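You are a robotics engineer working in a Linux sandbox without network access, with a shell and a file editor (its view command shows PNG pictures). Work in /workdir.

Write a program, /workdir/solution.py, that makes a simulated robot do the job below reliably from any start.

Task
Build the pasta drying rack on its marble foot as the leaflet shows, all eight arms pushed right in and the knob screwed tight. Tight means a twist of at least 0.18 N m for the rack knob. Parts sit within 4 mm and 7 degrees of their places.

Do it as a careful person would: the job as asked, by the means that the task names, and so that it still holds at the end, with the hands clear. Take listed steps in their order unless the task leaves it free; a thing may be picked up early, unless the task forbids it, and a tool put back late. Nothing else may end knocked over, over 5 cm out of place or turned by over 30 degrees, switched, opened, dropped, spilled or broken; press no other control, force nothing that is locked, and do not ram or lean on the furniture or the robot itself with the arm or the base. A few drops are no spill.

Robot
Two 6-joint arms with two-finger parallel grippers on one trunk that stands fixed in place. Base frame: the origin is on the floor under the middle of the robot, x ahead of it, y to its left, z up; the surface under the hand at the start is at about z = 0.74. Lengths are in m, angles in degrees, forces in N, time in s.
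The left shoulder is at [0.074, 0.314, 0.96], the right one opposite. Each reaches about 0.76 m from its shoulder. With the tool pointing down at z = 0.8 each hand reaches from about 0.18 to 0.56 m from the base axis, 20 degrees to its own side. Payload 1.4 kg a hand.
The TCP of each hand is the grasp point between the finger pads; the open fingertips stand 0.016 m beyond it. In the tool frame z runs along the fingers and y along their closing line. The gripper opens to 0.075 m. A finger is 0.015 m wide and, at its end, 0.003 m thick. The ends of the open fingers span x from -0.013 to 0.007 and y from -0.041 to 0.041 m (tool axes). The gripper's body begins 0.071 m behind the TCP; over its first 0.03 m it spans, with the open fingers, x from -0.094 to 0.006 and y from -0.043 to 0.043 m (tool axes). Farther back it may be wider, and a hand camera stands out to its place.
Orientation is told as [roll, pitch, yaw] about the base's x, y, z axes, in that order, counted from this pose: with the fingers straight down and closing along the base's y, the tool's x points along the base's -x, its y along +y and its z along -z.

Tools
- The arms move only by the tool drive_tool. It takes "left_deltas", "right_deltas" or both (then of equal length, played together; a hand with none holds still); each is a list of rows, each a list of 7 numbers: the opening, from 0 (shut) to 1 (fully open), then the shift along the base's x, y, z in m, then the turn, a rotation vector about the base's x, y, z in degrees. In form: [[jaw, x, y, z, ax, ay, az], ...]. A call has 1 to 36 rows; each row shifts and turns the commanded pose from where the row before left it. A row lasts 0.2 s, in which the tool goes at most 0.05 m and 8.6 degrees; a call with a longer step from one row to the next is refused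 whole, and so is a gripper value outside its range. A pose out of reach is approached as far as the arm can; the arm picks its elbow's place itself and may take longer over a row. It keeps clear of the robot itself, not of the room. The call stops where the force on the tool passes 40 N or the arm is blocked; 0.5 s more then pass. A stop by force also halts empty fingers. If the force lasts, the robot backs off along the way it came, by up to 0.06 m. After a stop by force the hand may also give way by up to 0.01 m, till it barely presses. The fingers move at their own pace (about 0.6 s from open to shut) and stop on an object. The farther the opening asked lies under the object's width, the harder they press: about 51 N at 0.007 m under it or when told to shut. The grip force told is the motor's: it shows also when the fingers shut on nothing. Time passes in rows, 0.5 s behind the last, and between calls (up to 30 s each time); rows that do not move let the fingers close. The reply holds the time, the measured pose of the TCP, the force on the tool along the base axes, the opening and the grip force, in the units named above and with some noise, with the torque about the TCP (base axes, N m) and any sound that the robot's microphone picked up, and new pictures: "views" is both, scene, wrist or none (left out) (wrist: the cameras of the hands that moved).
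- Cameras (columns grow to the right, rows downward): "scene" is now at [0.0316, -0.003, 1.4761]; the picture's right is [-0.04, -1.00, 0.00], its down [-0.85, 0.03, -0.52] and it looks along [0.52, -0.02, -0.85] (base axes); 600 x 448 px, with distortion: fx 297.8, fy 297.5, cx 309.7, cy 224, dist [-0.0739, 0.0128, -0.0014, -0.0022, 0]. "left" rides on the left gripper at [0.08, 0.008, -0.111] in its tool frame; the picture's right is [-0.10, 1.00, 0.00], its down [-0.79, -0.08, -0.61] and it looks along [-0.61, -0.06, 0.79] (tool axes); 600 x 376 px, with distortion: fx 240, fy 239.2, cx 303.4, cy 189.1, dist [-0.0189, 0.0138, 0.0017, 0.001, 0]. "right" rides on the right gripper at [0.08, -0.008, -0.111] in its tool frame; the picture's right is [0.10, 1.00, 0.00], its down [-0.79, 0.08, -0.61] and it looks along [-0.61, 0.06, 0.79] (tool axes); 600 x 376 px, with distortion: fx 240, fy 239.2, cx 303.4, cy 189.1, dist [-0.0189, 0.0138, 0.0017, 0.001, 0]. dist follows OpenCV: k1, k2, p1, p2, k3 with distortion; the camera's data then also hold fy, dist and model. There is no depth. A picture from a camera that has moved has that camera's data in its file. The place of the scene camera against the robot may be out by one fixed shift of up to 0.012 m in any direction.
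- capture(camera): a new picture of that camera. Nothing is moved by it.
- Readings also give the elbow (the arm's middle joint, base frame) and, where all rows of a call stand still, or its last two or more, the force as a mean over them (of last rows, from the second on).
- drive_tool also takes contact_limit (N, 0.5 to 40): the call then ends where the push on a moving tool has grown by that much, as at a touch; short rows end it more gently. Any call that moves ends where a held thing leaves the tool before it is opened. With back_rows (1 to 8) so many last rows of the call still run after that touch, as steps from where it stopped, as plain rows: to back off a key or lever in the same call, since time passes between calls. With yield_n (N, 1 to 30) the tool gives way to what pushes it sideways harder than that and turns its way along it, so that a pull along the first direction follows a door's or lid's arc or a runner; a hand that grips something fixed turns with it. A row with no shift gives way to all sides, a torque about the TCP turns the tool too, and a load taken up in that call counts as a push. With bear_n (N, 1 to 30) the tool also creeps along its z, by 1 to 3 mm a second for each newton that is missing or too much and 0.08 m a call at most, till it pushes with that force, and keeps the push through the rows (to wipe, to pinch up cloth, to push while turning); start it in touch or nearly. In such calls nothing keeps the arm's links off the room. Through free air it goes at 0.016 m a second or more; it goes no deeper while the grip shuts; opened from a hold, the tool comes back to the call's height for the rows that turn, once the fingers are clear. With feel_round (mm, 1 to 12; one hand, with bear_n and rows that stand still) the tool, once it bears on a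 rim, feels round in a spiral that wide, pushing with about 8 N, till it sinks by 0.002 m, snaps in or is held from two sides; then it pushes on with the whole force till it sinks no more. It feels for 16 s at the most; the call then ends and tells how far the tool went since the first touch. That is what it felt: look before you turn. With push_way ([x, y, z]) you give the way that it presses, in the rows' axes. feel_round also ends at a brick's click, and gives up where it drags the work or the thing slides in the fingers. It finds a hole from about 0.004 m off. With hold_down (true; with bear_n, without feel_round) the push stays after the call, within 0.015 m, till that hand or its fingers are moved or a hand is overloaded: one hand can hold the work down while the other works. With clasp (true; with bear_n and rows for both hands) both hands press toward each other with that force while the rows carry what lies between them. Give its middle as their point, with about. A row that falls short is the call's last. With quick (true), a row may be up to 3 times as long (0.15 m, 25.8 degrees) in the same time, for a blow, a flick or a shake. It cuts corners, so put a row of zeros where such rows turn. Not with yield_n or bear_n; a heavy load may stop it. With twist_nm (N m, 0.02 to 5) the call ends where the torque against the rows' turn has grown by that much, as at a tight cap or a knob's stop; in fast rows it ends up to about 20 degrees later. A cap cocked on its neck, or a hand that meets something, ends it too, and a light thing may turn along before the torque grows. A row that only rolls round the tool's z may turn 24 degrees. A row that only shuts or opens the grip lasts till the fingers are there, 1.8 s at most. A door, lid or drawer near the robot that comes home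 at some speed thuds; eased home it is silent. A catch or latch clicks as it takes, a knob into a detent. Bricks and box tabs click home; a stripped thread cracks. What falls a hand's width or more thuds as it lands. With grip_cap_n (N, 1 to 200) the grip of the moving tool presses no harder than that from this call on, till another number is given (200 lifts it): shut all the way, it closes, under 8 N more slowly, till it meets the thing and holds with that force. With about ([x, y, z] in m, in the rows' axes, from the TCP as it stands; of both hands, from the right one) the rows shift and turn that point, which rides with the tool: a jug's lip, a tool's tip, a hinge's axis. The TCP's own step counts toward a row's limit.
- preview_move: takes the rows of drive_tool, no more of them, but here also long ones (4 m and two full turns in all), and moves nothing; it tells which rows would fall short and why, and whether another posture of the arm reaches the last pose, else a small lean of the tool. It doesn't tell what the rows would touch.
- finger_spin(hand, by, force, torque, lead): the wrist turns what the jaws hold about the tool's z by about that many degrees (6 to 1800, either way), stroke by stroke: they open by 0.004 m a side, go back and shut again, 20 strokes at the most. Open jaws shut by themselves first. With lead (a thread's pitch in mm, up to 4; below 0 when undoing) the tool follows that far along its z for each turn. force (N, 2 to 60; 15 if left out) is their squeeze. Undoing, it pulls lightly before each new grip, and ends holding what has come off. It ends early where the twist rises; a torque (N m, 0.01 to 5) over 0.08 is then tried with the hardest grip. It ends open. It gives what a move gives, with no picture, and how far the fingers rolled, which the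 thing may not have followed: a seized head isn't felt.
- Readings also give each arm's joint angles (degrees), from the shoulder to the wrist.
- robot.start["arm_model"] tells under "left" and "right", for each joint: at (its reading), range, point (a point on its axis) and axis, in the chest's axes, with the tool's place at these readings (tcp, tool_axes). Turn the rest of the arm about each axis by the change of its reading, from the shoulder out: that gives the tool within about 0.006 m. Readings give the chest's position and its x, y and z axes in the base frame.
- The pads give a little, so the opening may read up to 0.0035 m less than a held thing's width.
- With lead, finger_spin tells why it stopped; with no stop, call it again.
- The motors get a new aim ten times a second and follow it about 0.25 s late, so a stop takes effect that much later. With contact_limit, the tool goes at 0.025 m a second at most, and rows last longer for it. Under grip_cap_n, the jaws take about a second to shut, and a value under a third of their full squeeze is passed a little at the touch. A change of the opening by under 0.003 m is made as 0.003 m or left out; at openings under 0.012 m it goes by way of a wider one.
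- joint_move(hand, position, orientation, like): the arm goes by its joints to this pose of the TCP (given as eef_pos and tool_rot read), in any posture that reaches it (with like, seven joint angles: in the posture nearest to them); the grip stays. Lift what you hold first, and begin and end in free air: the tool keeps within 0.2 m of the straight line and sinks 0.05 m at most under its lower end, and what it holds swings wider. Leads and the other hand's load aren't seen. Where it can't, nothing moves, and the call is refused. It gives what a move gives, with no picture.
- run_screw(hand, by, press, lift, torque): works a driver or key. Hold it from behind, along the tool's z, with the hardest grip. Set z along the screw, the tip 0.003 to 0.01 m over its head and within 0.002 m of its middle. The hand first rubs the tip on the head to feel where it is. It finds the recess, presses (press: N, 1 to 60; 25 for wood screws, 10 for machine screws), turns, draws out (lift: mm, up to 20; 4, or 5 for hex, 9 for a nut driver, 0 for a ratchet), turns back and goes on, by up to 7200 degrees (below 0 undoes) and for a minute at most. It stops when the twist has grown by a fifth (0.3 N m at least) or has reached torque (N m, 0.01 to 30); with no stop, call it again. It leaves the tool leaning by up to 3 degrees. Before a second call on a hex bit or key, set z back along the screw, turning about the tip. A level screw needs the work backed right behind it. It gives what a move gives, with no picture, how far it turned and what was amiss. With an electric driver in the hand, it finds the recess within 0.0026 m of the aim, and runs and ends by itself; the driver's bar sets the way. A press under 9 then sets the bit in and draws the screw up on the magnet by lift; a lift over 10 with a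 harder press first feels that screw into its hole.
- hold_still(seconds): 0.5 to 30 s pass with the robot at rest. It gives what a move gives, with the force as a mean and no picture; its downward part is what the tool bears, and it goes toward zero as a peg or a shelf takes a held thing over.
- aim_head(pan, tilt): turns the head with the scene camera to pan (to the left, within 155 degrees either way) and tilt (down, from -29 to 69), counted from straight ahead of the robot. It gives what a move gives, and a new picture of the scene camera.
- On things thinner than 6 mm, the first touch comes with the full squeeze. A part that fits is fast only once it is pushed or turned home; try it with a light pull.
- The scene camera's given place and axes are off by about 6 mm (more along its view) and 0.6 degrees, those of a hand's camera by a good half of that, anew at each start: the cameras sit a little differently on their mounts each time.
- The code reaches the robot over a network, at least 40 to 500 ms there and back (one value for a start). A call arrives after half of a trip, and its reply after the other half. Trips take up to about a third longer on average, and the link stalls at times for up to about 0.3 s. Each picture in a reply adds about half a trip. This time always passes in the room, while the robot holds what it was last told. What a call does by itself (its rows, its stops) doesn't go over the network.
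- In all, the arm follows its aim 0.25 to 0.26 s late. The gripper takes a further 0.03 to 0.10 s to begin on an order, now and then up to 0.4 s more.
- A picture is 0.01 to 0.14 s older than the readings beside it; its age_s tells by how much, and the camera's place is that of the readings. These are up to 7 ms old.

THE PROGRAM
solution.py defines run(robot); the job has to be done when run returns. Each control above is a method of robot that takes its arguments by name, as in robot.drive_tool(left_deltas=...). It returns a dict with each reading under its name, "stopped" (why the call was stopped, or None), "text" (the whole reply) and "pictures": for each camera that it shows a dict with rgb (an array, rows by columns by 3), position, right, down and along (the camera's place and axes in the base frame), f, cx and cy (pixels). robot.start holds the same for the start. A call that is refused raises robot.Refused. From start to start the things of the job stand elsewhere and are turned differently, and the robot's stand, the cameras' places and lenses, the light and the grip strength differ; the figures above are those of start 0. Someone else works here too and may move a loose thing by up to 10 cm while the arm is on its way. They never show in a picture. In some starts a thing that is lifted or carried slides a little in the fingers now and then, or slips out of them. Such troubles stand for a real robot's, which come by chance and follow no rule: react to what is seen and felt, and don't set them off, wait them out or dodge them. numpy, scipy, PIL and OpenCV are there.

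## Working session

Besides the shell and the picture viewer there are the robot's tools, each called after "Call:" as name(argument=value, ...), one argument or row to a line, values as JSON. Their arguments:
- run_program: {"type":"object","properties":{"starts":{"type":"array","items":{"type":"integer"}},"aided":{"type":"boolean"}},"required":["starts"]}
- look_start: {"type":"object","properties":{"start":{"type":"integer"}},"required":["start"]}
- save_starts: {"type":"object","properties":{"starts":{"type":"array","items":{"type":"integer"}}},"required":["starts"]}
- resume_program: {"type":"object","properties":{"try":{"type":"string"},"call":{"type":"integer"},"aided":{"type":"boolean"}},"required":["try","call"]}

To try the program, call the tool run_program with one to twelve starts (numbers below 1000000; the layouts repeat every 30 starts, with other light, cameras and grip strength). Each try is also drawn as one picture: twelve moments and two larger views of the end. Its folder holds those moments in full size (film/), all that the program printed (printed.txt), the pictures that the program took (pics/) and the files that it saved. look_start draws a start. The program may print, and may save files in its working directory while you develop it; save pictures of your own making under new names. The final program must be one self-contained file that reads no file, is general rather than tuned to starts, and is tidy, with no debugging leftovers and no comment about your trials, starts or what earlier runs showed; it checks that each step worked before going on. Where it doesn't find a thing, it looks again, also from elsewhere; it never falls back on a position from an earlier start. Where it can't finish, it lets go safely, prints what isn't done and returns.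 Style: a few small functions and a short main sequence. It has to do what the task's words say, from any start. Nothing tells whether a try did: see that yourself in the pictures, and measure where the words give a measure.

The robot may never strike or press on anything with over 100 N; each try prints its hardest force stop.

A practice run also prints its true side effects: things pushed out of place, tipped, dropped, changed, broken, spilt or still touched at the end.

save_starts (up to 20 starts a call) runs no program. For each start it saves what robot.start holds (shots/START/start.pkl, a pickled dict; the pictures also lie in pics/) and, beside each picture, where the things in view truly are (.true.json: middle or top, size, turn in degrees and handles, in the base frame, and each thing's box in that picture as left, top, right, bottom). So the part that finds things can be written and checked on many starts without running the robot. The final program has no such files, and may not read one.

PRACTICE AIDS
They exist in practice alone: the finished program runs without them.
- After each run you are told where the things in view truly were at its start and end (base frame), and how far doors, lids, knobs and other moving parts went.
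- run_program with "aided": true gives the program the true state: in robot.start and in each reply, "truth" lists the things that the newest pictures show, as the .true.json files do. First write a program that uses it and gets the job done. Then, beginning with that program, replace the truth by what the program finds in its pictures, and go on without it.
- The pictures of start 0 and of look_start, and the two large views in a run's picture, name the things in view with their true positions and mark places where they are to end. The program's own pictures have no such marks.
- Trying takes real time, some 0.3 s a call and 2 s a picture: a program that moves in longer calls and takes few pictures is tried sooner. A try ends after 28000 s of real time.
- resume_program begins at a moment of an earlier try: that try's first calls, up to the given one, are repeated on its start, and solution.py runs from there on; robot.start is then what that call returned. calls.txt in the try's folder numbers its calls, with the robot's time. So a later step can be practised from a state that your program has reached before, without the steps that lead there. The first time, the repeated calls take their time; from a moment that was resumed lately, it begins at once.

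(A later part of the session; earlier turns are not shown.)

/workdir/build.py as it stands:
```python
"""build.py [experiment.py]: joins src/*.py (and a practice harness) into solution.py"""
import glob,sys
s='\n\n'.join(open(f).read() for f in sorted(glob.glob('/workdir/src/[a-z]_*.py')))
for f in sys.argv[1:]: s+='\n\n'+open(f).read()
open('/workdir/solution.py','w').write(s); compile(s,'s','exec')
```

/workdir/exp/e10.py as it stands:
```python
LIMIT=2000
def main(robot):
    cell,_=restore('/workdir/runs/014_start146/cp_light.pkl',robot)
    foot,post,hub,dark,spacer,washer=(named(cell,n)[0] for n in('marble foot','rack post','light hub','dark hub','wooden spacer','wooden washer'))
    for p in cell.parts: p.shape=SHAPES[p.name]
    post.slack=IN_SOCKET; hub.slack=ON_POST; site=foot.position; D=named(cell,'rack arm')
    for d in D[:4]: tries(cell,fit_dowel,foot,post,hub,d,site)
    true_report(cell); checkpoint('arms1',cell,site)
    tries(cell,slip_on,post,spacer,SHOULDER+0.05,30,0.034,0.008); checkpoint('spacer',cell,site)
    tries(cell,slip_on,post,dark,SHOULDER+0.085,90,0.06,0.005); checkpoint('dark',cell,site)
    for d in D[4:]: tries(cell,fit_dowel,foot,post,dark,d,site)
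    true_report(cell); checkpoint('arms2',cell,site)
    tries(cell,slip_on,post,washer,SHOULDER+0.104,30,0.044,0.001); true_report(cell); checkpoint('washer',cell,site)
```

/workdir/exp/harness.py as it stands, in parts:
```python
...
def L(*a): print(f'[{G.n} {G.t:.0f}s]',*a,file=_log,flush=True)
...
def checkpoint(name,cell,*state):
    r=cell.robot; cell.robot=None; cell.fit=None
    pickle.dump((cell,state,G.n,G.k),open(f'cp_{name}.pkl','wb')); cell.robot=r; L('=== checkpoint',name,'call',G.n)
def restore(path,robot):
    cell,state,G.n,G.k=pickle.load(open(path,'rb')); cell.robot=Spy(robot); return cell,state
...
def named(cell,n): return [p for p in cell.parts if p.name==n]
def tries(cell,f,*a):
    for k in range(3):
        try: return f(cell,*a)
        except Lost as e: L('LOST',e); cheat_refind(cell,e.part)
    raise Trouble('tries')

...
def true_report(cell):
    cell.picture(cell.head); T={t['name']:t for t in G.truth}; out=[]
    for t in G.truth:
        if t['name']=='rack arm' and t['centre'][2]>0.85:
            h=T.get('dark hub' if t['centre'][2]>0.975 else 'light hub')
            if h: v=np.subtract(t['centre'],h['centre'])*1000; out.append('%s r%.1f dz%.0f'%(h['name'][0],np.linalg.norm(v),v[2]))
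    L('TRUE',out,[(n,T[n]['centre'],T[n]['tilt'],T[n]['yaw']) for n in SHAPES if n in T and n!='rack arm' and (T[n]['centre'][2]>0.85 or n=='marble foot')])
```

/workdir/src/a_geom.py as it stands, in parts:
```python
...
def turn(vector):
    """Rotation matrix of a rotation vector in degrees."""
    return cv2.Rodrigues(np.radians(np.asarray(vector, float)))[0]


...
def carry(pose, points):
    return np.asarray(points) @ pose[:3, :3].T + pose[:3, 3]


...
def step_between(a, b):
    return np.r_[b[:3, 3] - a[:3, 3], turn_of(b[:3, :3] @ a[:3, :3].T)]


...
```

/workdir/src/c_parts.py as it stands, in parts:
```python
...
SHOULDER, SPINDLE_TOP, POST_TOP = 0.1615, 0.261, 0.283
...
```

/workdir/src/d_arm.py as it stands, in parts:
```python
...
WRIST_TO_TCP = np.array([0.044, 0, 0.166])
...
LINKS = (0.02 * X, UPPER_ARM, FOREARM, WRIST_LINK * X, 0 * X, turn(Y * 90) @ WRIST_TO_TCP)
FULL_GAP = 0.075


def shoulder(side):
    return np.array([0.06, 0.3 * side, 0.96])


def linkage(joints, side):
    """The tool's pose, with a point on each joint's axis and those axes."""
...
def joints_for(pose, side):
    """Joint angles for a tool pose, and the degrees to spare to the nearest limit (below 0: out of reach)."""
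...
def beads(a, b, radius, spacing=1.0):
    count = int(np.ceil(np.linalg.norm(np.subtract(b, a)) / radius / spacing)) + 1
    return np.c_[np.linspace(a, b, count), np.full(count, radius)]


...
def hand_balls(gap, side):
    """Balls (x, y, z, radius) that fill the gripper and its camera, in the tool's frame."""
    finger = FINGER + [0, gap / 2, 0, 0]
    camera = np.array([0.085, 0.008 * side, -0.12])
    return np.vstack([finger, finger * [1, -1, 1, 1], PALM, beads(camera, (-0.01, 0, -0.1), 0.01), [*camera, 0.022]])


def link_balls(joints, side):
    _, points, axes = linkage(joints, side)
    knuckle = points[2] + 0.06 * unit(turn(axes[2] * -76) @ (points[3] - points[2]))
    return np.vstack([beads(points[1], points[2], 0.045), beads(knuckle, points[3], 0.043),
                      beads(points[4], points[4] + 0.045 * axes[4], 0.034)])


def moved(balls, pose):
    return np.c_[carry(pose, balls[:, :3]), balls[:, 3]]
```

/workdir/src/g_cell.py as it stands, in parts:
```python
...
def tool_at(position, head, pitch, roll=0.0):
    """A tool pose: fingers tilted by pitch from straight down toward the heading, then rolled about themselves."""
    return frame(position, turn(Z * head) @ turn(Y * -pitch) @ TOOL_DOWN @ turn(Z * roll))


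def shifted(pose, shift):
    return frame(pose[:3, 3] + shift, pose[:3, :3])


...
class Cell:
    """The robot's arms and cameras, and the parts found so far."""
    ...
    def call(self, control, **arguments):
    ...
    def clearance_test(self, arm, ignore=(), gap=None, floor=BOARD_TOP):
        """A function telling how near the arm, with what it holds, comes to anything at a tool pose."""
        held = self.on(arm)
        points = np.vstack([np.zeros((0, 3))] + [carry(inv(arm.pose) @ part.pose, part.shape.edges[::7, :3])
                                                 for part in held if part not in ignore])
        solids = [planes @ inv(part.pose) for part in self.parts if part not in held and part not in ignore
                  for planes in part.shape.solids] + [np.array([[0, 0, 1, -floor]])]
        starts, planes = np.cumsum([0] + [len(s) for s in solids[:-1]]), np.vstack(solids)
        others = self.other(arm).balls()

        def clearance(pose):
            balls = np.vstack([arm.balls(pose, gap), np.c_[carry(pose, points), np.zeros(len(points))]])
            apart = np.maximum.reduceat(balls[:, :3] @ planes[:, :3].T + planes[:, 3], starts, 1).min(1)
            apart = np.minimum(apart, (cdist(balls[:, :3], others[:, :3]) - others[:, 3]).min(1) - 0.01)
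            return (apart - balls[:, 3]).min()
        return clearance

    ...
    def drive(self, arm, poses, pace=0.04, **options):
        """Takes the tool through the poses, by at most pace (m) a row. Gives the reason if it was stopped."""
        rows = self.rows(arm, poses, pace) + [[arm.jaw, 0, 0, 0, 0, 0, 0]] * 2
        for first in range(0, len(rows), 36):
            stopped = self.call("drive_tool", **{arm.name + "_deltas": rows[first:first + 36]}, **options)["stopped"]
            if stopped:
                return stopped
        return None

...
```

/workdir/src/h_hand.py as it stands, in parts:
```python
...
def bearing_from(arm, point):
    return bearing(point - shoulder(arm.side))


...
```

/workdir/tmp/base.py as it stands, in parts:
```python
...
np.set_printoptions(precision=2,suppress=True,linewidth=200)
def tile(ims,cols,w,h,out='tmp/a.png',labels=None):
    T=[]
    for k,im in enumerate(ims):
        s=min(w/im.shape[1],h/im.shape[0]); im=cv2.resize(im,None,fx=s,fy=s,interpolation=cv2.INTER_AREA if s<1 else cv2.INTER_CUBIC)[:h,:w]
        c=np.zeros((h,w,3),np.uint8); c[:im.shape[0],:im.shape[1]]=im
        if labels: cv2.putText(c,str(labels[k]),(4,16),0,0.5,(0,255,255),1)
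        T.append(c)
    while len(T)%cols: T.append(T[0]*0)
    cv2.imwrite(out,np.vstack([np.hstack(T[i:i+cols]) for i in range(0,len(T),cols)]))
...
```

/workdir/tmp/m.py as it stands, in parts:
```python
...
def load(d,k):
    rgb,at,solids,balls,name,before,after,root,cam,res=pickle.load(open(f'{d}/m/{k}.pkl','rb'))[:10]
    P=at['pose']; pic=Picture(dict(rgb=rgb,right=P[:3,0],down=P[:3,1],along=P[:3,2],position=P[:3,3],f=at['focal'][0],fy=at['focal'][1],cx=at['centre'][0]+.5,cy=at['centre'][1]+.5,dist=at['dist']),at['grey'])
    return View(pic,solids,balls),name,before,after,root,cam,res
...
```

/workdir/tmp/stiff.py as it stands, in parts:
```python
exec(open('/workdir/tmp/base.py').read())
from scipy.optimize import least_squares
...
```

View /workdir/start0/pics/000_scene.png

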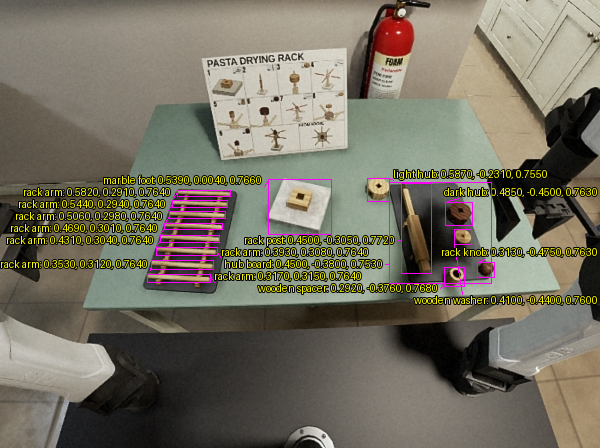

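```bash
cd /workdir && cat > exp/e11.py <<'E'
LIMIT=900
def main(robot):
    cell=Cell(robot); arm=cell.right; rng=np.random.default_rng(1); out=[]; t0=time.time()
    for k in range(6000):
        if len(out)>=900 or time.time()-t0>500: break
        p=np.array([rng.uniform(0.2,0.42),rng.uniform(-0.58,-0.1),rng.uniform(0.76,0.86)])
        pose=tool_at(p,bearing_from(arm,p)+rng.uniform(-90,90),rng.uniform(0,58),rng.uniform(-15,15))
        q,sp=joints_for(pose,-1)
        if sp<1: continue
        up=shifted(pose,Z*0.12)
        rows=[[0.7,*step_between(arm.read,pose).tolist()]]
        try: o=robot.preview_move(right_deltas=rows)
        except robot.Refused as e: L('refused',e); continue
        out.append((pose,q,sp,o['text']))
        if len(out)<12: L(q,sp,{k:v for k,v in o.items() if k!='text'},o['text'])
    pickle.dump(out,open('prev.pkl','wb')); L(len(out),time.time()-t0)
E
python3 build.py exp/harness.py exp/e11.py
```

```text
(no output)
```

Call:
run_program(
  starts=[146],
  aided=true,
)

```text
start 146: the program ran to its end; ended at 280 s after 900 calls; force stops 0; side effects: none; picture: runs/022_start146/film.png
truly, at the start (base frame, m): marble foot middle [0.551, -0.082, 0.766], turned -103.0 degrees; rack post middle [0.452, -0.373, 0.772], turned -93.0 degrees; light hub middle [0.582, -0.46, 0.763], turned -93.0 degrees; rack arm middle [0.326, 0.23, 0.764], turned -90.0 degrees; rack arm middle [0.362, 0.23, 0.764], turned -90.0 degrees; rack arm middle [0.402, 0.23, 0.764], turned -90.0 degrees; rack arm middle [0.44, 0.23, 0.764], turned -90.0 degrees; dark hub middle [0.479, -0.519, 0.763], turned -93.0 degrees; rack arm middle [0.478, 0.23, 0.764], turned -90.0 degrees; rack arm middle [0.516, 0.23, 0.764], turned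 -90.0 degrees; rack arm middle [0.554, 0.231, 0.764], turned -90.0 degrees; rack arm middle [0.592, 0.231, 0.764], turned -90.0 degrees; wooden spacer middle [0.307, -0.292, 0.76], turned 154.0 degrees; wooden washer middle [0.405, -0.505, 0.76], turned 87.0 degrees; rack knob middle [0.345, -0.42, 0.763], turned -112.0 degrees; arm board middle [0.458, 0.23, 0.751], turned -90.0 degrees
truly, at the end (base frame, m): marble foot middle [0.551, -0.082, 0.766], turned -103.0 degrees; rack post middle [0.452, -0.373, 0.772], turned -93.0 degrees; light hub middle [0.582, -0.46, 0.763], turned -93.0 degrees; rack arm middle [0.326, 0.23, 0.764], turned -90.0 degrees; rack arm middle [0.362, 0.23, 0.764], turned -90.0 degrees; rack arm middle [0.402, 0.23, 0.764], turned -90.0 degrees; rack arm middle [0.44, 0.23, 0.764], turned -90.0 degrees; dark hub middle [0.479, -0.519, 0.763], turned -93.0 degrees; rack arm middle [0.478, 0.23, 0.764], turned -90.0 degrees; rack arm middle [0.516, 0.23, 0.764], turned -90.0 degrees; rack arm middle [0.554, 0.231, 0.764], turned -90.0 degrees; rack arm middle [0.592, 0.231, 0.764], turned -90.0 degrees; wooden spacer middle [0.307, -0.292, 0.76], turned 154.0 degrees; wooden washer middle [0.405, -0.505, 0.76], turned 87.0 degrees; rack knob middle [0.345, -0.42, 0.763], turned -112.0 degrees; arm board middle [0.458, 0.23, 0.751], turned -90.0 degrees
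```

```bash
cd /workdir && head -n 30 runs/022_start146/log.txt | cut -c1-700; cat > tmp/q.py <<'E'
exec(open('/workdir/tmp/base.py').read())
import re,collections
D=pickle.load(open('runs/022_start146/prev.pkl','rb'))
print(collections.Counter(re.sub(r'[-\d.]+','#',t)[:230] for _,_,_,t in D).most_common(12))
E
python3 tmp/q.py
```

```text
[0 0s] [ 33.1  23.8  36.   27.7  17.9 -84.4] 33.573086757649094 {'stopped': None, 'every row is in reach': '', 'truth': [{'name': 'marble foot', 'centre': [0.551, -0.082, 0.766], 'size': [0.15, 0.15, 0.052], 'yaw': -103.0, 'tilt': 0, 'foot_top_z': [0.74, 0.792]}, {'name': 'rack post', 'centre': [0.452, -0.373, 0.772], 'size': [0.028, 0.028, 0.283], 'yaw': -93.0, 'tilt': 90, 'foot_top_z': [0.758, 0.786]}, {'name': 'light hub', 'centre': [0.582, -0.46, 0.763], 'size': [0.06, 0.06, 0.03], 'yaw': -93.0, 'tilt': 0, 'foot_top_z': [0.748, 0.778]}, {'name': 'rack arm', 'centre': [0.326, 0.23, 0.764], 'size': [0.16, 0.012, 0.012], 'yaw': -90.0, 'tilt': 11, 'foot_top_z': [0.757, 0.771]}, {'name': 'rac
[0 0s] [ -0.3  28.5  22.7  47.5 -43.  103.9] 14.098464546643925 {'stopped': None, 'every row is in reach': '', 'truth': [{'name': 'marble foot', 'centre': [0.551, -0.082, 0.766], 'size': [0.15, 0.15, 0.052], 'yaw': -103.0, 'tilt': 0, 'foot_top_z': [0.74, 0.792]}, {'name': 'rack post', 'centre': [0.452, -0.373, 0.772], 'size': [0.028, 0.028, 0.283], 'yaw': -93.0, 'tilt': 90, 'foot_top_z': [0.758, 0.786]}, {'name': 'light hub', 'centre': [0.582, -0.46, 0.763], 'size': [0.06, 0.06, 0.03], 'yaw': -93.0, 'tilt': 0, 'foot_top_z': [0.748, 0.778]}, {'name': 'rack arm', 'centre': [0.326, 0.23, 0.764], 'size': [0.16, 0.012, 0.012], 'yaw': -90.0, 'tilt': 11, 'foot_top_z': [0.757, 0.771]}, {'name': 'rac
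[0 0s] [24.7 11.7 49.1 21.5 -1.1  5.2] 35.928900747129475 {'stopped': None, 'every row is in reach': '', 'truth': [{'name': 'marble foot', 'centre': [0.551, -0.082, 0.766], 'size': [0.15, 0.15, 0.052], 'yaw': -103.0, 'tilt': 0, 'foot_top_z': [0.74, 0.792]}, {'name': 'rack post', 'centre': [0.452, -0.373, 0.772], 'size': [0.028, 0.028, 0.283], 'yaw': -93.0, 'tilt': 90, 'foot_top_z': [0.758, 0.786]}, {'name': 'light hub', 'centre': [0.582, -0.46, 0.763], 'size': [0.06, 0.06, 0.03], 'yaw': -93.0, 'tilt': 0, 'foot_top_z': [0.748, 0.778]}, {'name': 'rack arm', 'centre': [0.326, 0.23, 0.764], 'size': [0.16, 0.012, 0.012], 'yaw': -90.0, 'tilt': 11, 'foot_top_z': [0.757, 0.771]}, {'name': 'rack arm'
[0 0s] [-34.9 -10.2  60.2  19.1 -19.3  55.3] 24.764586022157303 {'stopped': None, 'every row is in reach': '', 'truth': [{'name': 'marble foot', 'centre': [0.551, -0.082, 0.766], 'size': [0.15, 0.15, 0.052], 'yaw': -103.0, 'tilt': 0, 'foot_top_z': [0.74, 0.792]}, {'name': 'rack post', 'centre': [0.452, -0.373, 0.772], 'size': [0.028, 0.028, 0.283], 'yaw': -93.0, 'tilt': 90, 'foot_top_z': [0.758, 0.786]}, {'name': 'light hub', 'centre': [0.582, -0.46, 0.763], 'size': [0.06, 0.06, 0.03], 'yaw': -93.0, 'tilt': 0, 'foot_top_z': [0.748, 0.778]}, {'name': 'rack arm', 'centre': [0.326, 0.23, 0.764], 'size': [0.16, 0.012, 0.012], 'yaw': -90.0, 'tilt': 11, 'foot_top_z': [0.757, 0.771]}, {'name': 'rac
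[0 0s] [ 8.1 27.4 19.1 36.1 -5.6 51. ] 51.88314250285467 {'stopped': None, 'every row is in reach': '', 'truth': [{'name': 'marble foot', 'centre': [0.551, -0.082, 0.766], 'size': [0.15, 0.15, 0.052], 'yaw': -103.0, 'tilt': 0, 'foot_top_z': [0.74, 0.792]}, {'name': 'rack post', 'centre': [0.452, -0.373, 0.772], 'size': [0.028, 0.028, 0.283], 'yaw': -93.0, 'tilt': 90, 'foot_top_z': [0.758, 0.786]}, {'name': 'light hub', 'centre': [0.582, -0.46, 0.763], 'size': [0.06, 0.06, 0.03], 'yaw': -93.0, 'tilt': 0, 'foot_top_z': [0.748, 0.778]}, {'name': 'rack arm', 'centre': [0.326, 0.23, 0.764], 'size': [0.16, 0.012, 0.012], 'yaw': -90.0, 'tilt': 11, 'foot_top_z': [0.757, 0.771]}, {'name': 'rack arm',
[0 0s] [-51.4  15.9  37.8  16.4  30.1 -41.7] 47.162029021807115 {'stopped': None, 'every row is in reach': '', 'truth': [{'name': 'marble foot', 'centre': [0.551, -0.082, 0.766], 'size': [0.15, 0.15, 0.052], 'yaw': -103.0, 'tilt': 0, 'foot_top_z': [0.74, 0.792]}, {'name': 'rack post', 'centre': [0.452, -0.373, 0.772], 'size': [0.028, 0.028, 0.283], 'yaw': -93.0, 'tilt': 90, 'foot_top_z': [0.758, 0.786]}, {'name': 'light hub', 'centre': [0.582, -0.46, 0.763], 'size': [0.06, 0.06, 0.03], 'yaw': -93.0, 'tilt': 0, 'foot_top_z': [0.748, 0.778]}, {'name': 'rack arm', 'centre': [0.326, 0.23, 0.764], 'size': [0.16, 0.012, 0.012], 'yaw': -90.0, 'tilt': 11, 'foot_top_z': [0.757, 0.771]}, {'name': 'rac
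[0 0s] [-31.4   1.8  48.3  10.2   1.6   4.8] 36.65182067555271 {'stopped': None, 'every row is in reach': '', 'truth': [{'name': 'marble foot', 'centre': [0.551, -0.082, 0.766], 'size': [0.15, 0.15, 0.052], 'yaw': -103.0, 'tilt': 0, 'foot_top_z': [0.74, 0.792]}, {'name': 'rack post', 'centre': [0.452, -0.373, 0.772], 'size': [0.028, 0.028, 0.283], 'yaw': -93.0, 'tilt': 90, 'foot_top_z': [0.758, 0.786]}, {'name': 'light hub', 'centre': [0.582, -0.46, 0.763], 'size': [0.06, 0.06, 0.03], 'yaw': -93.0, 'tilt': 0, 'foot_top_z': [0.748, 0.778]}, {'name': 'rack arm', 'centre': [0.326, 0.23, 0.764], 'size': [0.16, 0.012, 0.012], 'yaw': -90.0, 'tilt': 11, 'foot_top_z': [0.757, 0.771]}, {'name': 'rack
[0 0s] [ 34.4  -2.8  53.2  32.5   8.6 -41. ] 31.76287475189217 {'stopped': None, 'every row is in reach': '', 'truth': [{'name': 'marble foot', 'centre': [0.551, -0.082, 0.766], 'size': [0.15, 0.15, 0.052], 'yaw': -103.0, 'tilt': 0, 'foot_top_z': [0.74, 0.792]}, {'name': 'rack post', 'centre': [0.452, -0.373, 0.772], 'size': [0.028, 0.028, 0.283], 'yaw': -93.0, 'tilt': 90, 'foot_top_z': [0.758, 0.786]}, {'name': 'light hub', 'centre': [0.582, -0.46, 0.763], 'size': [0.06, 0.06, 0.03], 'yaw': -93.0, 'tilt': 0, 'foot_top_z': [0.748, 0.778]}, {'name': 'rack arm', 'centre': [0.326, 0.23, 0.764], 'size': [0.16, 0.012, 0.012], 'yaw': -90.0, 'tilt': 11, 'foot_top_z': [0.757, 0.771]}, {'name': 'rack
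[0 0s] [-72.3  11.2  42.2  29.8  50.5 -82.1] 35.902773310181416 {'stopped': None, 'every row is in reach': '', 'truth': [{'name': 'marble foot', 'centre': [0.551, -0.082, 0.766], 'size': [0.15, 0.15, 0.052], 'yaw': -103.0, 'tilt': 0, 'foot_top_z': [0.74, 0.792]}, {'name': 'rack post', 'centre': [0.452, -0.373, 0.772], 'size': [0.028, 0.028, 0.283], 'yaw': -93.0, 'tilt': 90, 'foot_top_z': [0.758, 0.786]}, {'name': 'light hub', 'centre': [0.582, -0.46, 0.763], 'size': [0.06, 0.06, 0.03], 'yaw': -93.0, 'tilt': 0, 'foot_top_z': [0.748, 0.778]}, {'name': 'rack arm', 'centre': [0.326, 0.23, 0.764], 'size': [0.16, 0.012, 0.012], 'yaw': -90.0, 'tilt': 11, 'foot_top_z': [0.757, 0.771]}, {'name': 'rac
[0 0s] [-66.2   9.8  53.5  -8.4  36.  -46.6] 31.451163408395658 {'stopped': None, 'every row is in reach': '', 'truth': [{'name': 'marble foot', 'centre': [0.551, -0.082, 0.766], 'size': [0.15, 0.15, 0.052], 'yaw': -103.0, 'tilt': 0, 'foot_top_z': [0.74, 0.792]}, {'name': 'rack post', 'centre': [0.452, -0.373, 0.772], 'size': [0.028, 0.028, 0.283], 'yaw': -93.0, 'tilt': 90, 'foot_top_z': [0.758, 0.786]}, {'name': 'light hub', 'centre': [0.582, -0.46, 0.763], 'size': [0.06, 0.06, 0.03], 'yaw': -93.0, 'tilt': 0, 'foot_top_z': [0.748, 0.778]}, {'name': 'rack arm', 'centre': [0.326, 0.23, 0.764], 'size': [0.16, 0.012, 0.012], 'yaw': -90.0, 'tilt': 11, 'foot_top_z': [0.757, 0.771]}, {'name': 'rac
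[0 0s] [ 13.6  -9.5  55.7  42.    8.5 -78.4] 29.34894735313442 {'stopped': None, 'every row is in reach': '', 'truth': [{'name': 'marble foot', 'centre': [0.551, -0.082, 0.766], 'size': [0.15, 0.15, 0.052], 'yaw': -103.0, 'tilt': 0, 'foot_top_z': [0.74, 0.792]}, {'name': 'rack post', 'centre': [0.452, -0.373, 0.772], 'size': [0.028, 0.028, 0.283], 'yaw': -93.0, 'tilt': 90, 'foot_top_z': [0.758, 0.786]}, {'name': 'light hub', 'centre': [0.582, -0.46, 0.763], 'size': [0.06, 0.06, 0.03], 'yaw': -93.0, 'tilt': 0, 'foot_top_z': [0.748, 0.778]}, {'name': 'rack arm', 'centre': [0.326, 0.23, 0.764], 'size': [0.16, 0.012, 0.012], 'yaw': -90.0, 'tilt': 11, 'foot_top_z': [0.757, 0.771]}, {'name': 'rack
[0 0s] 900 224.19707679748535
[('every row is in reach', 778), ("right hand would fall short: row # (row #: the arm would meet the robot's body; short by # m and # degrees; no clear posture reaches the last pose from here; it does with the tool turned by [#, #, #] degrees about the base axes)", 98), ("right hand would fall short: row # (row #: the arm would meet the robot's body; short by # m and # degrees; another posture of the arm reaches the last pose)", 17), ("right hand would fall short: row # (row #: the arm would meet the robot's body; short by # m and # degrees; no clear posture reaches the last pose from here)", 7)]
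```

```bash
cd /workdir && cat > tmp/q.py <<'E'
exec(open('/workdir/tmp/base.py').read())
import re,collections
D=pickle.load(open('runs/022_start146/prev.pkl','rb'))
Q=np.array([d[1] for d in D]); bad=np.array(['short' in d[3] for d in D]); kind=np.array([0 if 'every' in d[3] else 2 if 'another posture' in d[3] else 1 for d in D])
W=[]
for d in D:
    pose,pts,ax=linkage(d[1],-1); r=turn(Z*-d[1][0])@(pts[4]-shoulder(-1)); W.append([r[0],r[2]])
W=np.array(W)
im=np.full((900,1500,3),255,np.uint8)
def plot(x,y,ox,oy,lab):
    x0,x1,y0,y1=x.min(),x.max(),y.min(),y.max()
    for a,b,k in zip(x,y,kind): cv2.circle(im,(int(ox+20+(a-x0)/(x1-x0)*450),int(oy+430-(b-y0)/(y1-y0)*400)),2,[(0,160,0),(0,0,255),(255,0,0)][k],-1)
    cv2.putText(im,f'{lab} x {x0:.2f}..{x1:.2f} y {y0:.2f}..{y1:.2f}',(ox+10,oy+16),0,0.5,(0,0,0),1)
plot(W[:,0],W[:,1],0,0,'wrist r,z'); plot(Q[:,2],Q[:,3],500,0,'q3,q4'); plot(Q[:,1],Q[:,2],1000,0,'q2,q3'); plot(W[:,0],Q[:,0],0,450,'r,q1'); plot(W[:,0],Q[:,4],500,450,'r,q5'); plot(W[:,0],Q[:,5],1000,450,'r,q6')
cv2.imwrite('tmp/a.png',im)
E
python3 tmp/q.py
```

```text
(no output)
```

View /workdir/tmp/a.png

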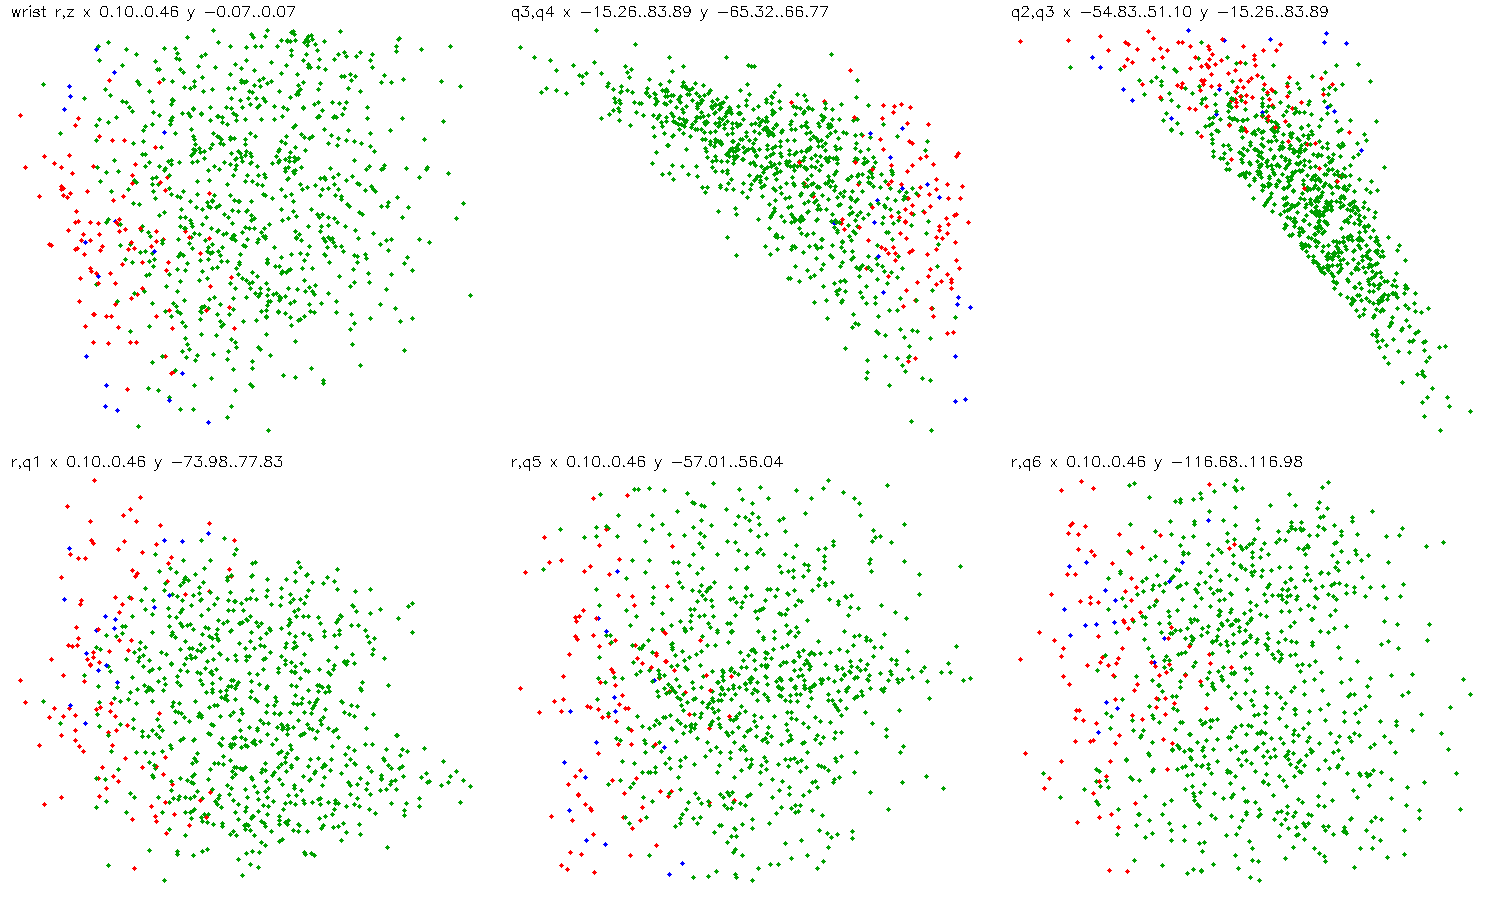

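```bash
cd /workdir && cat > tmp/q.py <<'E'
exec(open('/workdir/tmp/base.py').read())
import re,collections
from scipy.optimize import minimize
D=pickle.load(open('runs/022_start146/prev.pkl','rb'))
Q=np.array([d[1] for d in D]); kind=np.array([0 if 'every' in d[3] else 2 if 'another posture' in d[3] else 1 for d in D])
P=np.array([d[0] for d in D])
im=np.full((900,1500,3),255,np.uint8)
def plot(x,y,ox,oy,lab):
    x0,x1,y0,y1=x.min(),x.max(),y.min(),y.max()
    for a,b,k in zip(x,y,kind): cv2.circle(im,(int(ox+20+(a-x0)/(x1-x0)*450),int(oy+430-(b-y0)/(y1-y0)*400)),2,[(0,160,0),(0,0,255),(255,0,0)][k],-1)
    cv2.putText(im,f'{lab} x {x0:.2f}..{x1:.2f} y {y0:.2f}..{y1:.2f}',(ox+10,oy+16),0,0.5,(0,0,0),1)
W=np.array([carry(p,-WRIST_TO_TCP) for p in P]); B=np.array([carry(p,(-0.076,0,-0.064)) for p in P]); C=np.array([carry(p,(-0.044,0,-0.11)) for p in P])
plot(W[:,0],W[:,2],0,0,'wrist x,z'); plot(W[:,0],W[:,1],500,0,'wrist x,y'); plot(B[:,0],B[:,2],1000,0,'palm x,z'); plot(B[:,0],B[:,1],0,450,'palm x,y'); plot(C[:,0],C[:,2],500,450,'C x,z'); plot(C[:,0],C[:,1],1000,450,'C x,y')
cv2.imwrite('tmp/a.png',im)
E
python3 tmp/q.py
```

```text
(no output)
```

View /workdir/tmp/a.png

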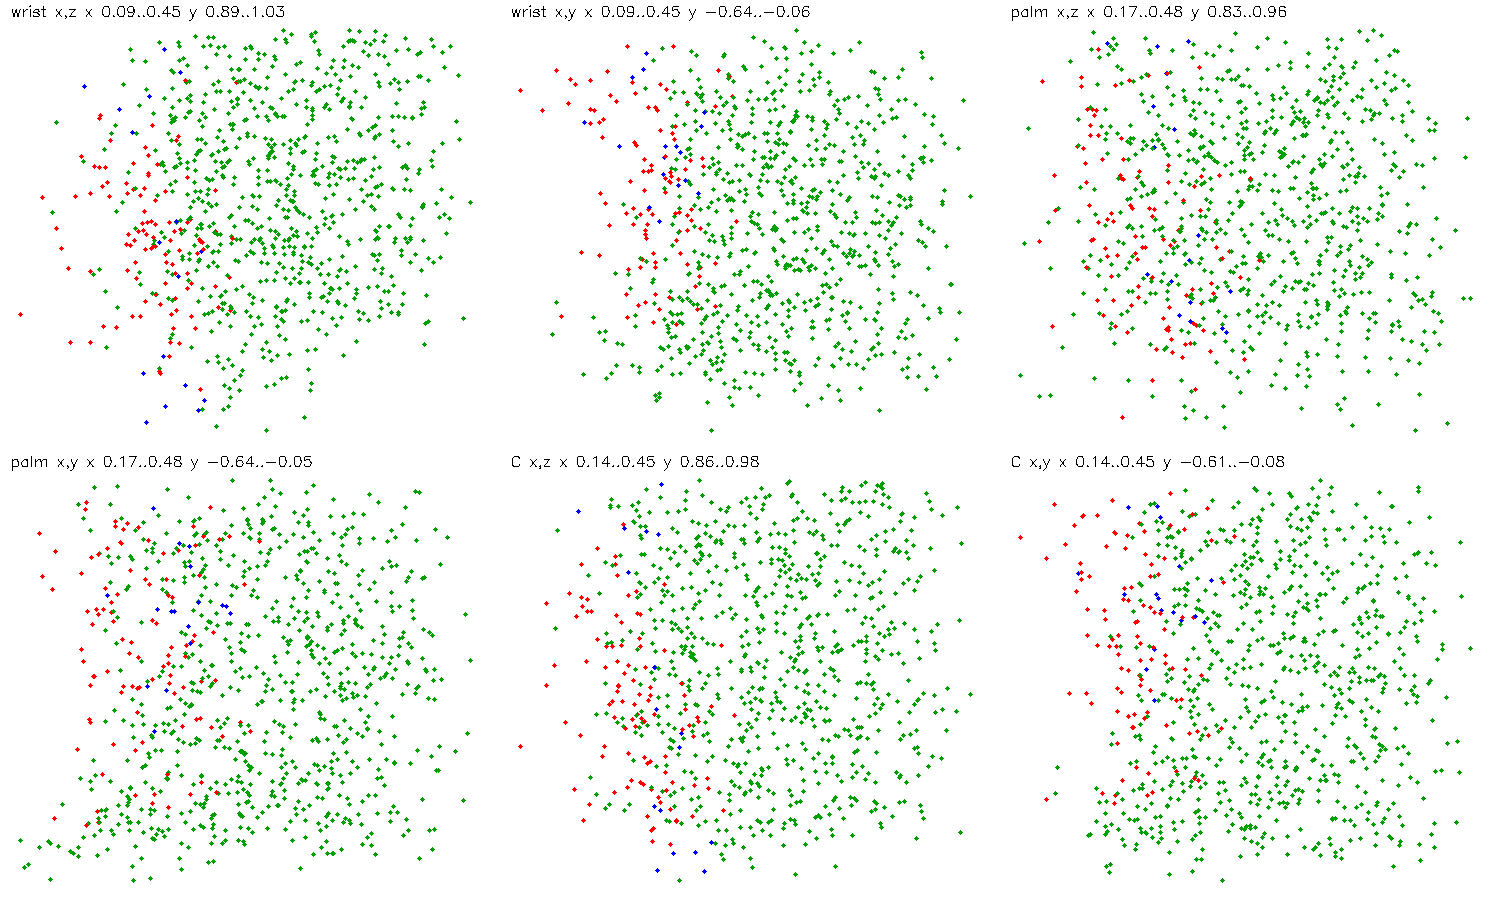

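```bash
cd /workdir && cat > tmp/q.py <<'E'
exec(open('/workdir/tmp/base.py').read())
from scipy.optimize import minimize
D=[d for d in pickle.load(open('runs/022_start146/prev.pkl','rb')) if 'another posture' not in d[3]]
bad=np.array(['short' in d[3] for d in D])
def B(d):
    _,pts,ax=linkage(d[1],-1)
    L=link_balls(d[1],-1); n=len(beads(pts[1],pts[2],0.045))
    return np.vstack([moved(hand_balls(0.0525,-1),d[0]),L[n:]])
Bs=[B(d) for d in D]; n=max(map(len,Bs)); Bs=np.array([np.vstack([b,np.tile(b[-1],(n-len(b),1))]) for b in Bs])
def dist(p,Bs=Bs):
    xe,zt,zb,w=p
    d=np.stack([Bs[...,0]-xe,np.abs(Bs[...,1])-w,np.maximum(Bs[...,2]-zt,zb-Bs[...,2])],-1)
    return (np.linalg.norm(np.maximum(d,0),axis=-1)+np.minimum(d.max(-1),0)-Bs[...,3])
def loss(p):
    d=dist(p[:4]).min(1)-p[4]; return np.logaddexp(0,np.where(bad,d,-d)/0.003).sum()
best=None
for s in range(12):
    r=np.random.default_rng(s); p0=np.array([0.17,0.92,0.87,0.38,0.0])+r.normal(0,0.02,5)
    o=minimize(loss,p0,method='Nelder-Mead',options=dict(maxiter=700))
    d=dist(o.x[:4]).min(1)-o.x[4]; print(np.round(o.x,3).tolist(),round(o.fun),((d<0)!=bad).sum(),'worst bad %.3f'%d[bad].max(),'worst ok %.3f'%d[~bad].min())
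    if best is None or o.fun<best.fun: best=o
d=dist(best.x[:4]); print(np.bincount(d.argmin(1)[bad]).nonzero(),len(hand_balls(0.05,-1)))
dm=d.min(1)-best.x[4]
for i in np.argsort(-np.where(bad,dm,-1))[:12]: print('%.3f'%dm[i],D[i][1],D[i][0][:3,3],d[i].argmin(),D[i][3][60:150])
E
python3 tmp/q.py
```

```text
[0.173, 0.863, 0.759, 0.436, -0.011] 51 18 worst bad 0.045 worst ok -0.007
[0.167, 0.858, 0.413, 0.431, -0.005] 50 15 worst bad 0.046 worst ok -0.006
[0.167, 0.858, 0.768, 0.431, -0.005] 50 15 worst bad 0.046 worst ok -0.006
[0.167, 0.858, 0.726, 0.431, -0.005] 50 15 worst bad 0.046 worst ok -0.006
[0.187, 1.072, 0.137, 0.452, -0.059] 310 55 worst bad 0.027 worst ok -0.045
[0.167, 0.858, 0.778, 0.431, -0.005] 50 15 worst bad 0.046 worst ok -0.006
[0.183, 0.995, 1.072, 0.42, 0.013] 218 71 worst bad 0.048 worst ok -0.015
[0.171, 0.861, 0.78, 0.434, -0.009] 51 16 worst bad 0.045 worst ok -0.007
[0.185, 1.072, 0.34, 0.451, -0.057] 310 54 worst bad 0.027 worst ok -0.045
[0.167, 0.858, 0.699, 0.431, -0.005] 50 15 worst bad 0.046 worst ok -0.006
[0.167, 0.858, 0.682, 0.431, -0.005] 50 15 worst bad 0.046 worst ok -0.006
[0.163, 1.037, 0.974, 0.395, -0.006] 297 61 worst bad 0.060 worst ok -0.036
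(array([18, 28, 31, 52, 61, 66, 71, 77, 91, 99]),) 100
0.046 [-10.65  -5.13  51.84  43.08  -0.04   2.79] [ 0.22 -0.33  0.85] 52 t the robot's body; short by 0.008 m and 0.0 degrees; no clear posture reaches the last po
0.009 [  1.82 -54.83  80.97  24.83  -2.84  12.25] [ 0.23 -0.29  0.84] 99 t the robot's body; short by 0.09 m and 16.0 degrees; no clear posture reaches the last po
0.008 [ -8.83 -29.52  76.54  14.21   6.68  -2.63] [ 0.24 -0.31  0.82] 99 t the robot's body; short by 0.063 m and 8.0 degrees; no clear posture reaches the last po
0.005 [ -8.99 -33.98  78.89  15.72  -6.47  23.36] [ 0.23 -0.33  0.82] 99 t the robot's body; short by 0.088 m and 17.0 degrees; no clear posture reaches the last p
0.004 [  12.89  -11.99   57.5    53.35   29.33 -110.91] [ 0.2  -0.22  0.85] 18 t the robot's body; short by 0.015 m and 7.0 degrees; no clear posture reaches the last po
0.003 [ 39.33  -2.05  59.38  15.81  26.03 -52.02] [ 0.22 -0.12  0.81] 71 t the robot's body; short by 0.016 m and 4.0 degrees; no clear posture reaches the last po
0.002 [ 27.72  -8.83  75.23 -12.31  33.67 -32.51] [ 0.23 -0.13  0.82] 71 t the robot's body; short by 0.008 m and 2.0 degrees; no clear posture reaches the last po
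-0.001 [-11.41 -25.93  70.5   29.84 -27.68  61.54] [ 0.21 -0.37  0.83] 61 t the robot's body; short by 0.01 m and 4.0 degrees; no clear posture reaches the last pos
-0.001 [ 48.06 -21.81  67.14  39.64 -32.88  85.12] [ 0.2  -0.22  0.84] 61 t the robot's body; short by 0.138 m and 24.0 degrees; no clear posture reaches the last p
-0.001 [-49.16  18.81  70.27 -42.82   2.17 -13.34] [ 0.26 -0.53  0.76] 99 t the robot's body; short by 0.055 m and 12.0 degrees; no clear posture reaches the last p
-0.002 [-11.93 -27.09  79.09  10.99   0.6    1.97] [ 0.22 -0.33  0.81] 99 t the robot's body; short by 0.077 m and 10.0 degrees; no clear posture reaches the last p
-0.002 [  8.5  -14.88  64.55  37.47   9.03 -59.32] [ 0.21 -0.29  0.82] 28 t the robot's body; short by 0.018 m and 5.0 degrees; no clear posture reaches the last po
```

```bash
cd /workdir && python3 - <<'E'
import re
def sub(f,a,b):
    s=open(f).read(); assert s.count(a)==1,(f,a,s.count(a)); open(f,'w').write(s.replace(a,b))
sub('src/d_arm.py',"FULL_GAP = 0.075\n","FULL_GAP = 0.075\nSTAND = np.array([[1, 0, 0, -0.17], [0, 0, 1, -0.862], [0, 1, 0, -0.435], [0, -1, 0, -0.435]])\n")
sub('src/g_cell.py',"+ [np.array([[0, 0, 1, -floor]])]","+ [STAND, np.array([[0, 0, 1, -floor]])]")
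sub('src/g_cell.py','''            stopped = self.call("drive_tool", **{arm.name + "_deltas": rows[first:first + 36]}, **options)["stopped"]
            if stopped:
                return stopped
''','''            reply = self.call("drive_tool", **{arm.name + "_deltas": rows[first:first + 36]}, **options)
            if reply["stopped"] or "out of reach" in reply["text"]:
                return reply["stopped"] or "out of reach"
''')
sub('exp/harness.py',"for k in range(3):\n        try: return f","for k in range(5):\n        try: return f")
open('exp/e10.py','w').write('''LIMIT=2000
def main(robot):
    cell,(site,)=restore('/workdir/runs/021_start146/cp_arms1.pkl',robot)
    foot,post,hub,dark,spacer,washer=(named(cell,n)[0] for n in('marble foot','rack post','light hub','dark hub','wooden spacer','wooden washer'))
    D=named(cell,'rack arm')
    tries(cell,slip_on,post,spacer,SHOULDER+0.05,30,0.034,0.008); checkpoint('spacer',cell,site)
    tries(cell,slip_on,post,dark,SHOULDER+0.085,90,0.06,0.005); checkpoint('dark',cell,site)
    for d in D[4:]: tries(cell,fit_dowel,foot,post,dark,d,site)
    true_report(cell); checkpoint('arms2',cell,site)
    tries(cell,slip_on,post,washer,SHOULDER+0.104,30,0.044,0.001); true_report(cell); checkpoint('washer',cell,site)
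''')
E
python3 build.py exp/harness.py exp/e10.py; python3 - <<'E'
import pickle,glob
print({tuple(pickle.load(open(f,'rb'))['chest position']) for f in glob.glob('/workdir/shots/*/start.pkl')})
E
```

```text
{(0.0001, 0.0001, 0.96), (0.0002, 0.0001, 0.9598), (0.0001, 0.0, 0.9601), (0.0, -0.0, 0.9599), (-0.0002, 0.0001, 0.9601), (-0.0001, 0.0002, 0.96), (-0.0001, -0.0, 0.9598), (0.0001, 0.0001, 0.9599), (0.0, -0.0001, 0.9599), (0.0002, 0.0001, 0.9602), (0.0001, 0.0, 0.96), (0.0002, 0.0, 0.9599), (-0.0001, 0.0001, 0.9601), (0.0, 0.0001, 0.96), (0.0002, -0.0001, 0.9599), (0.0001, 0.0002, 0.9601), (-0.0, -0.0, 0.9602), (-0.0, -0.0003, 0.96), (-0.0001, 0.0001, 0.96), (-0.0, -0.0001, 0.9597), (-0.0, -0.0, 0.96), (-0.0003, 0.0001, 0.9599), (0.0001, 0.0001, 0.9601), (-0.0, -0.0001, 0.9601), (0.0, 0.0001, 0.9598)}
```

Call:
resume_program(
  try="021_start146",
  call=253,
  aided=true,
)

```text
start 146: the program ran to its end; ended at 891 s after 224 calls; force stops 0; side effects: none; picture: runs/023_start146/film.png
truly, at the start (base frame, m): marble foot middle [0.551, -0.082, 0.766], turned -103.0 degrees; rack post middle [0.452, -0.373, 0.772], turned -93.0 degrees; light hub middle [0.582, -0.46, 0.763], turned -93.0 degrees; rack arm middle [0.326, 0.23, 0.764], turned -90.0 degrees; rack arm middle [0.362, 0.23, 0.764], turned -90.0 degrees; rack arm middle [0.402, 0.23, 0.764], turned -90.0 degrees; rack arm middle [0.44, 0.23, 0.764], turned -90.0 degrees; dark hub middle [0.479, -0.519, 0.763], turned -93.0 degrees; rack arm middle [0.478, 0.23, 0.764], turned -90.0 degrees; rack arm middle [0.516, 0.23, 0.764], turned -90.0 degrees; rack arm middle [0.554, 0.231, 0.764], turned -90.0 degrees; rack arm middle [0.592, 0.231, 0.764], turned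 -90.0 degrees; wooden spacer middle [0.307, -0.292, 0.76], turned 154.0 degrees; wooden washer middle [0.405, -0.505, 0.76], turned 87.0 degrees; rack knob middle [0.345, -0.42, 0.763], turned -112.0 degrees; arm board middle [0.458, 0.23, 0.751], turned -90.0 degrees
truly, at the end (base frame, m): marble foot middle [0.493, -0.094, 0.766], turned 158.0 degrees; rack post middle [0.493, -0.094, 0.906], turned 159.0 degrees; light hub middle [0.493, -0.094, 0.942], turned -108.0 degrees; rack arm middle [0.58, -0.126, 0.939], turned 159.0 degrees; rack arm middle [0.466, -0.183, 0.939], turned 74.0 degrees; rack arm middle [0.405, -0.067, 0.939], turned -17.0 degrees; rack arm middle [0.522, -0.007, 0.939], turned -108.0 degrees; dark hub middle [0.493, -0.094, 1.012], turned 162.0 degrees; rack arm middle [0.575, -0.051, 1.008], turned -151.0 degrees; rack arm middle [0.54, -0.177, 1.007], turned 120.0 degrees; rack arm middle [0.413, -0.139, 1.008], turned 30.0 degrees; rack arm middle [0.449, -0.014, 1.008], turned -60.0 degrees; wooden spacer middle [0.493, -0.095, 0.977], turned 69.0 degrees; wooden washer middle [0.493, -0.094, 1.031], turned 131.0 degrees; rack knob middle [0.345, -0.42, 0.763], turned -112.0 degrees; arm board middle [0.46, 0.23, 0.751], turned -90.0 degrees
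```

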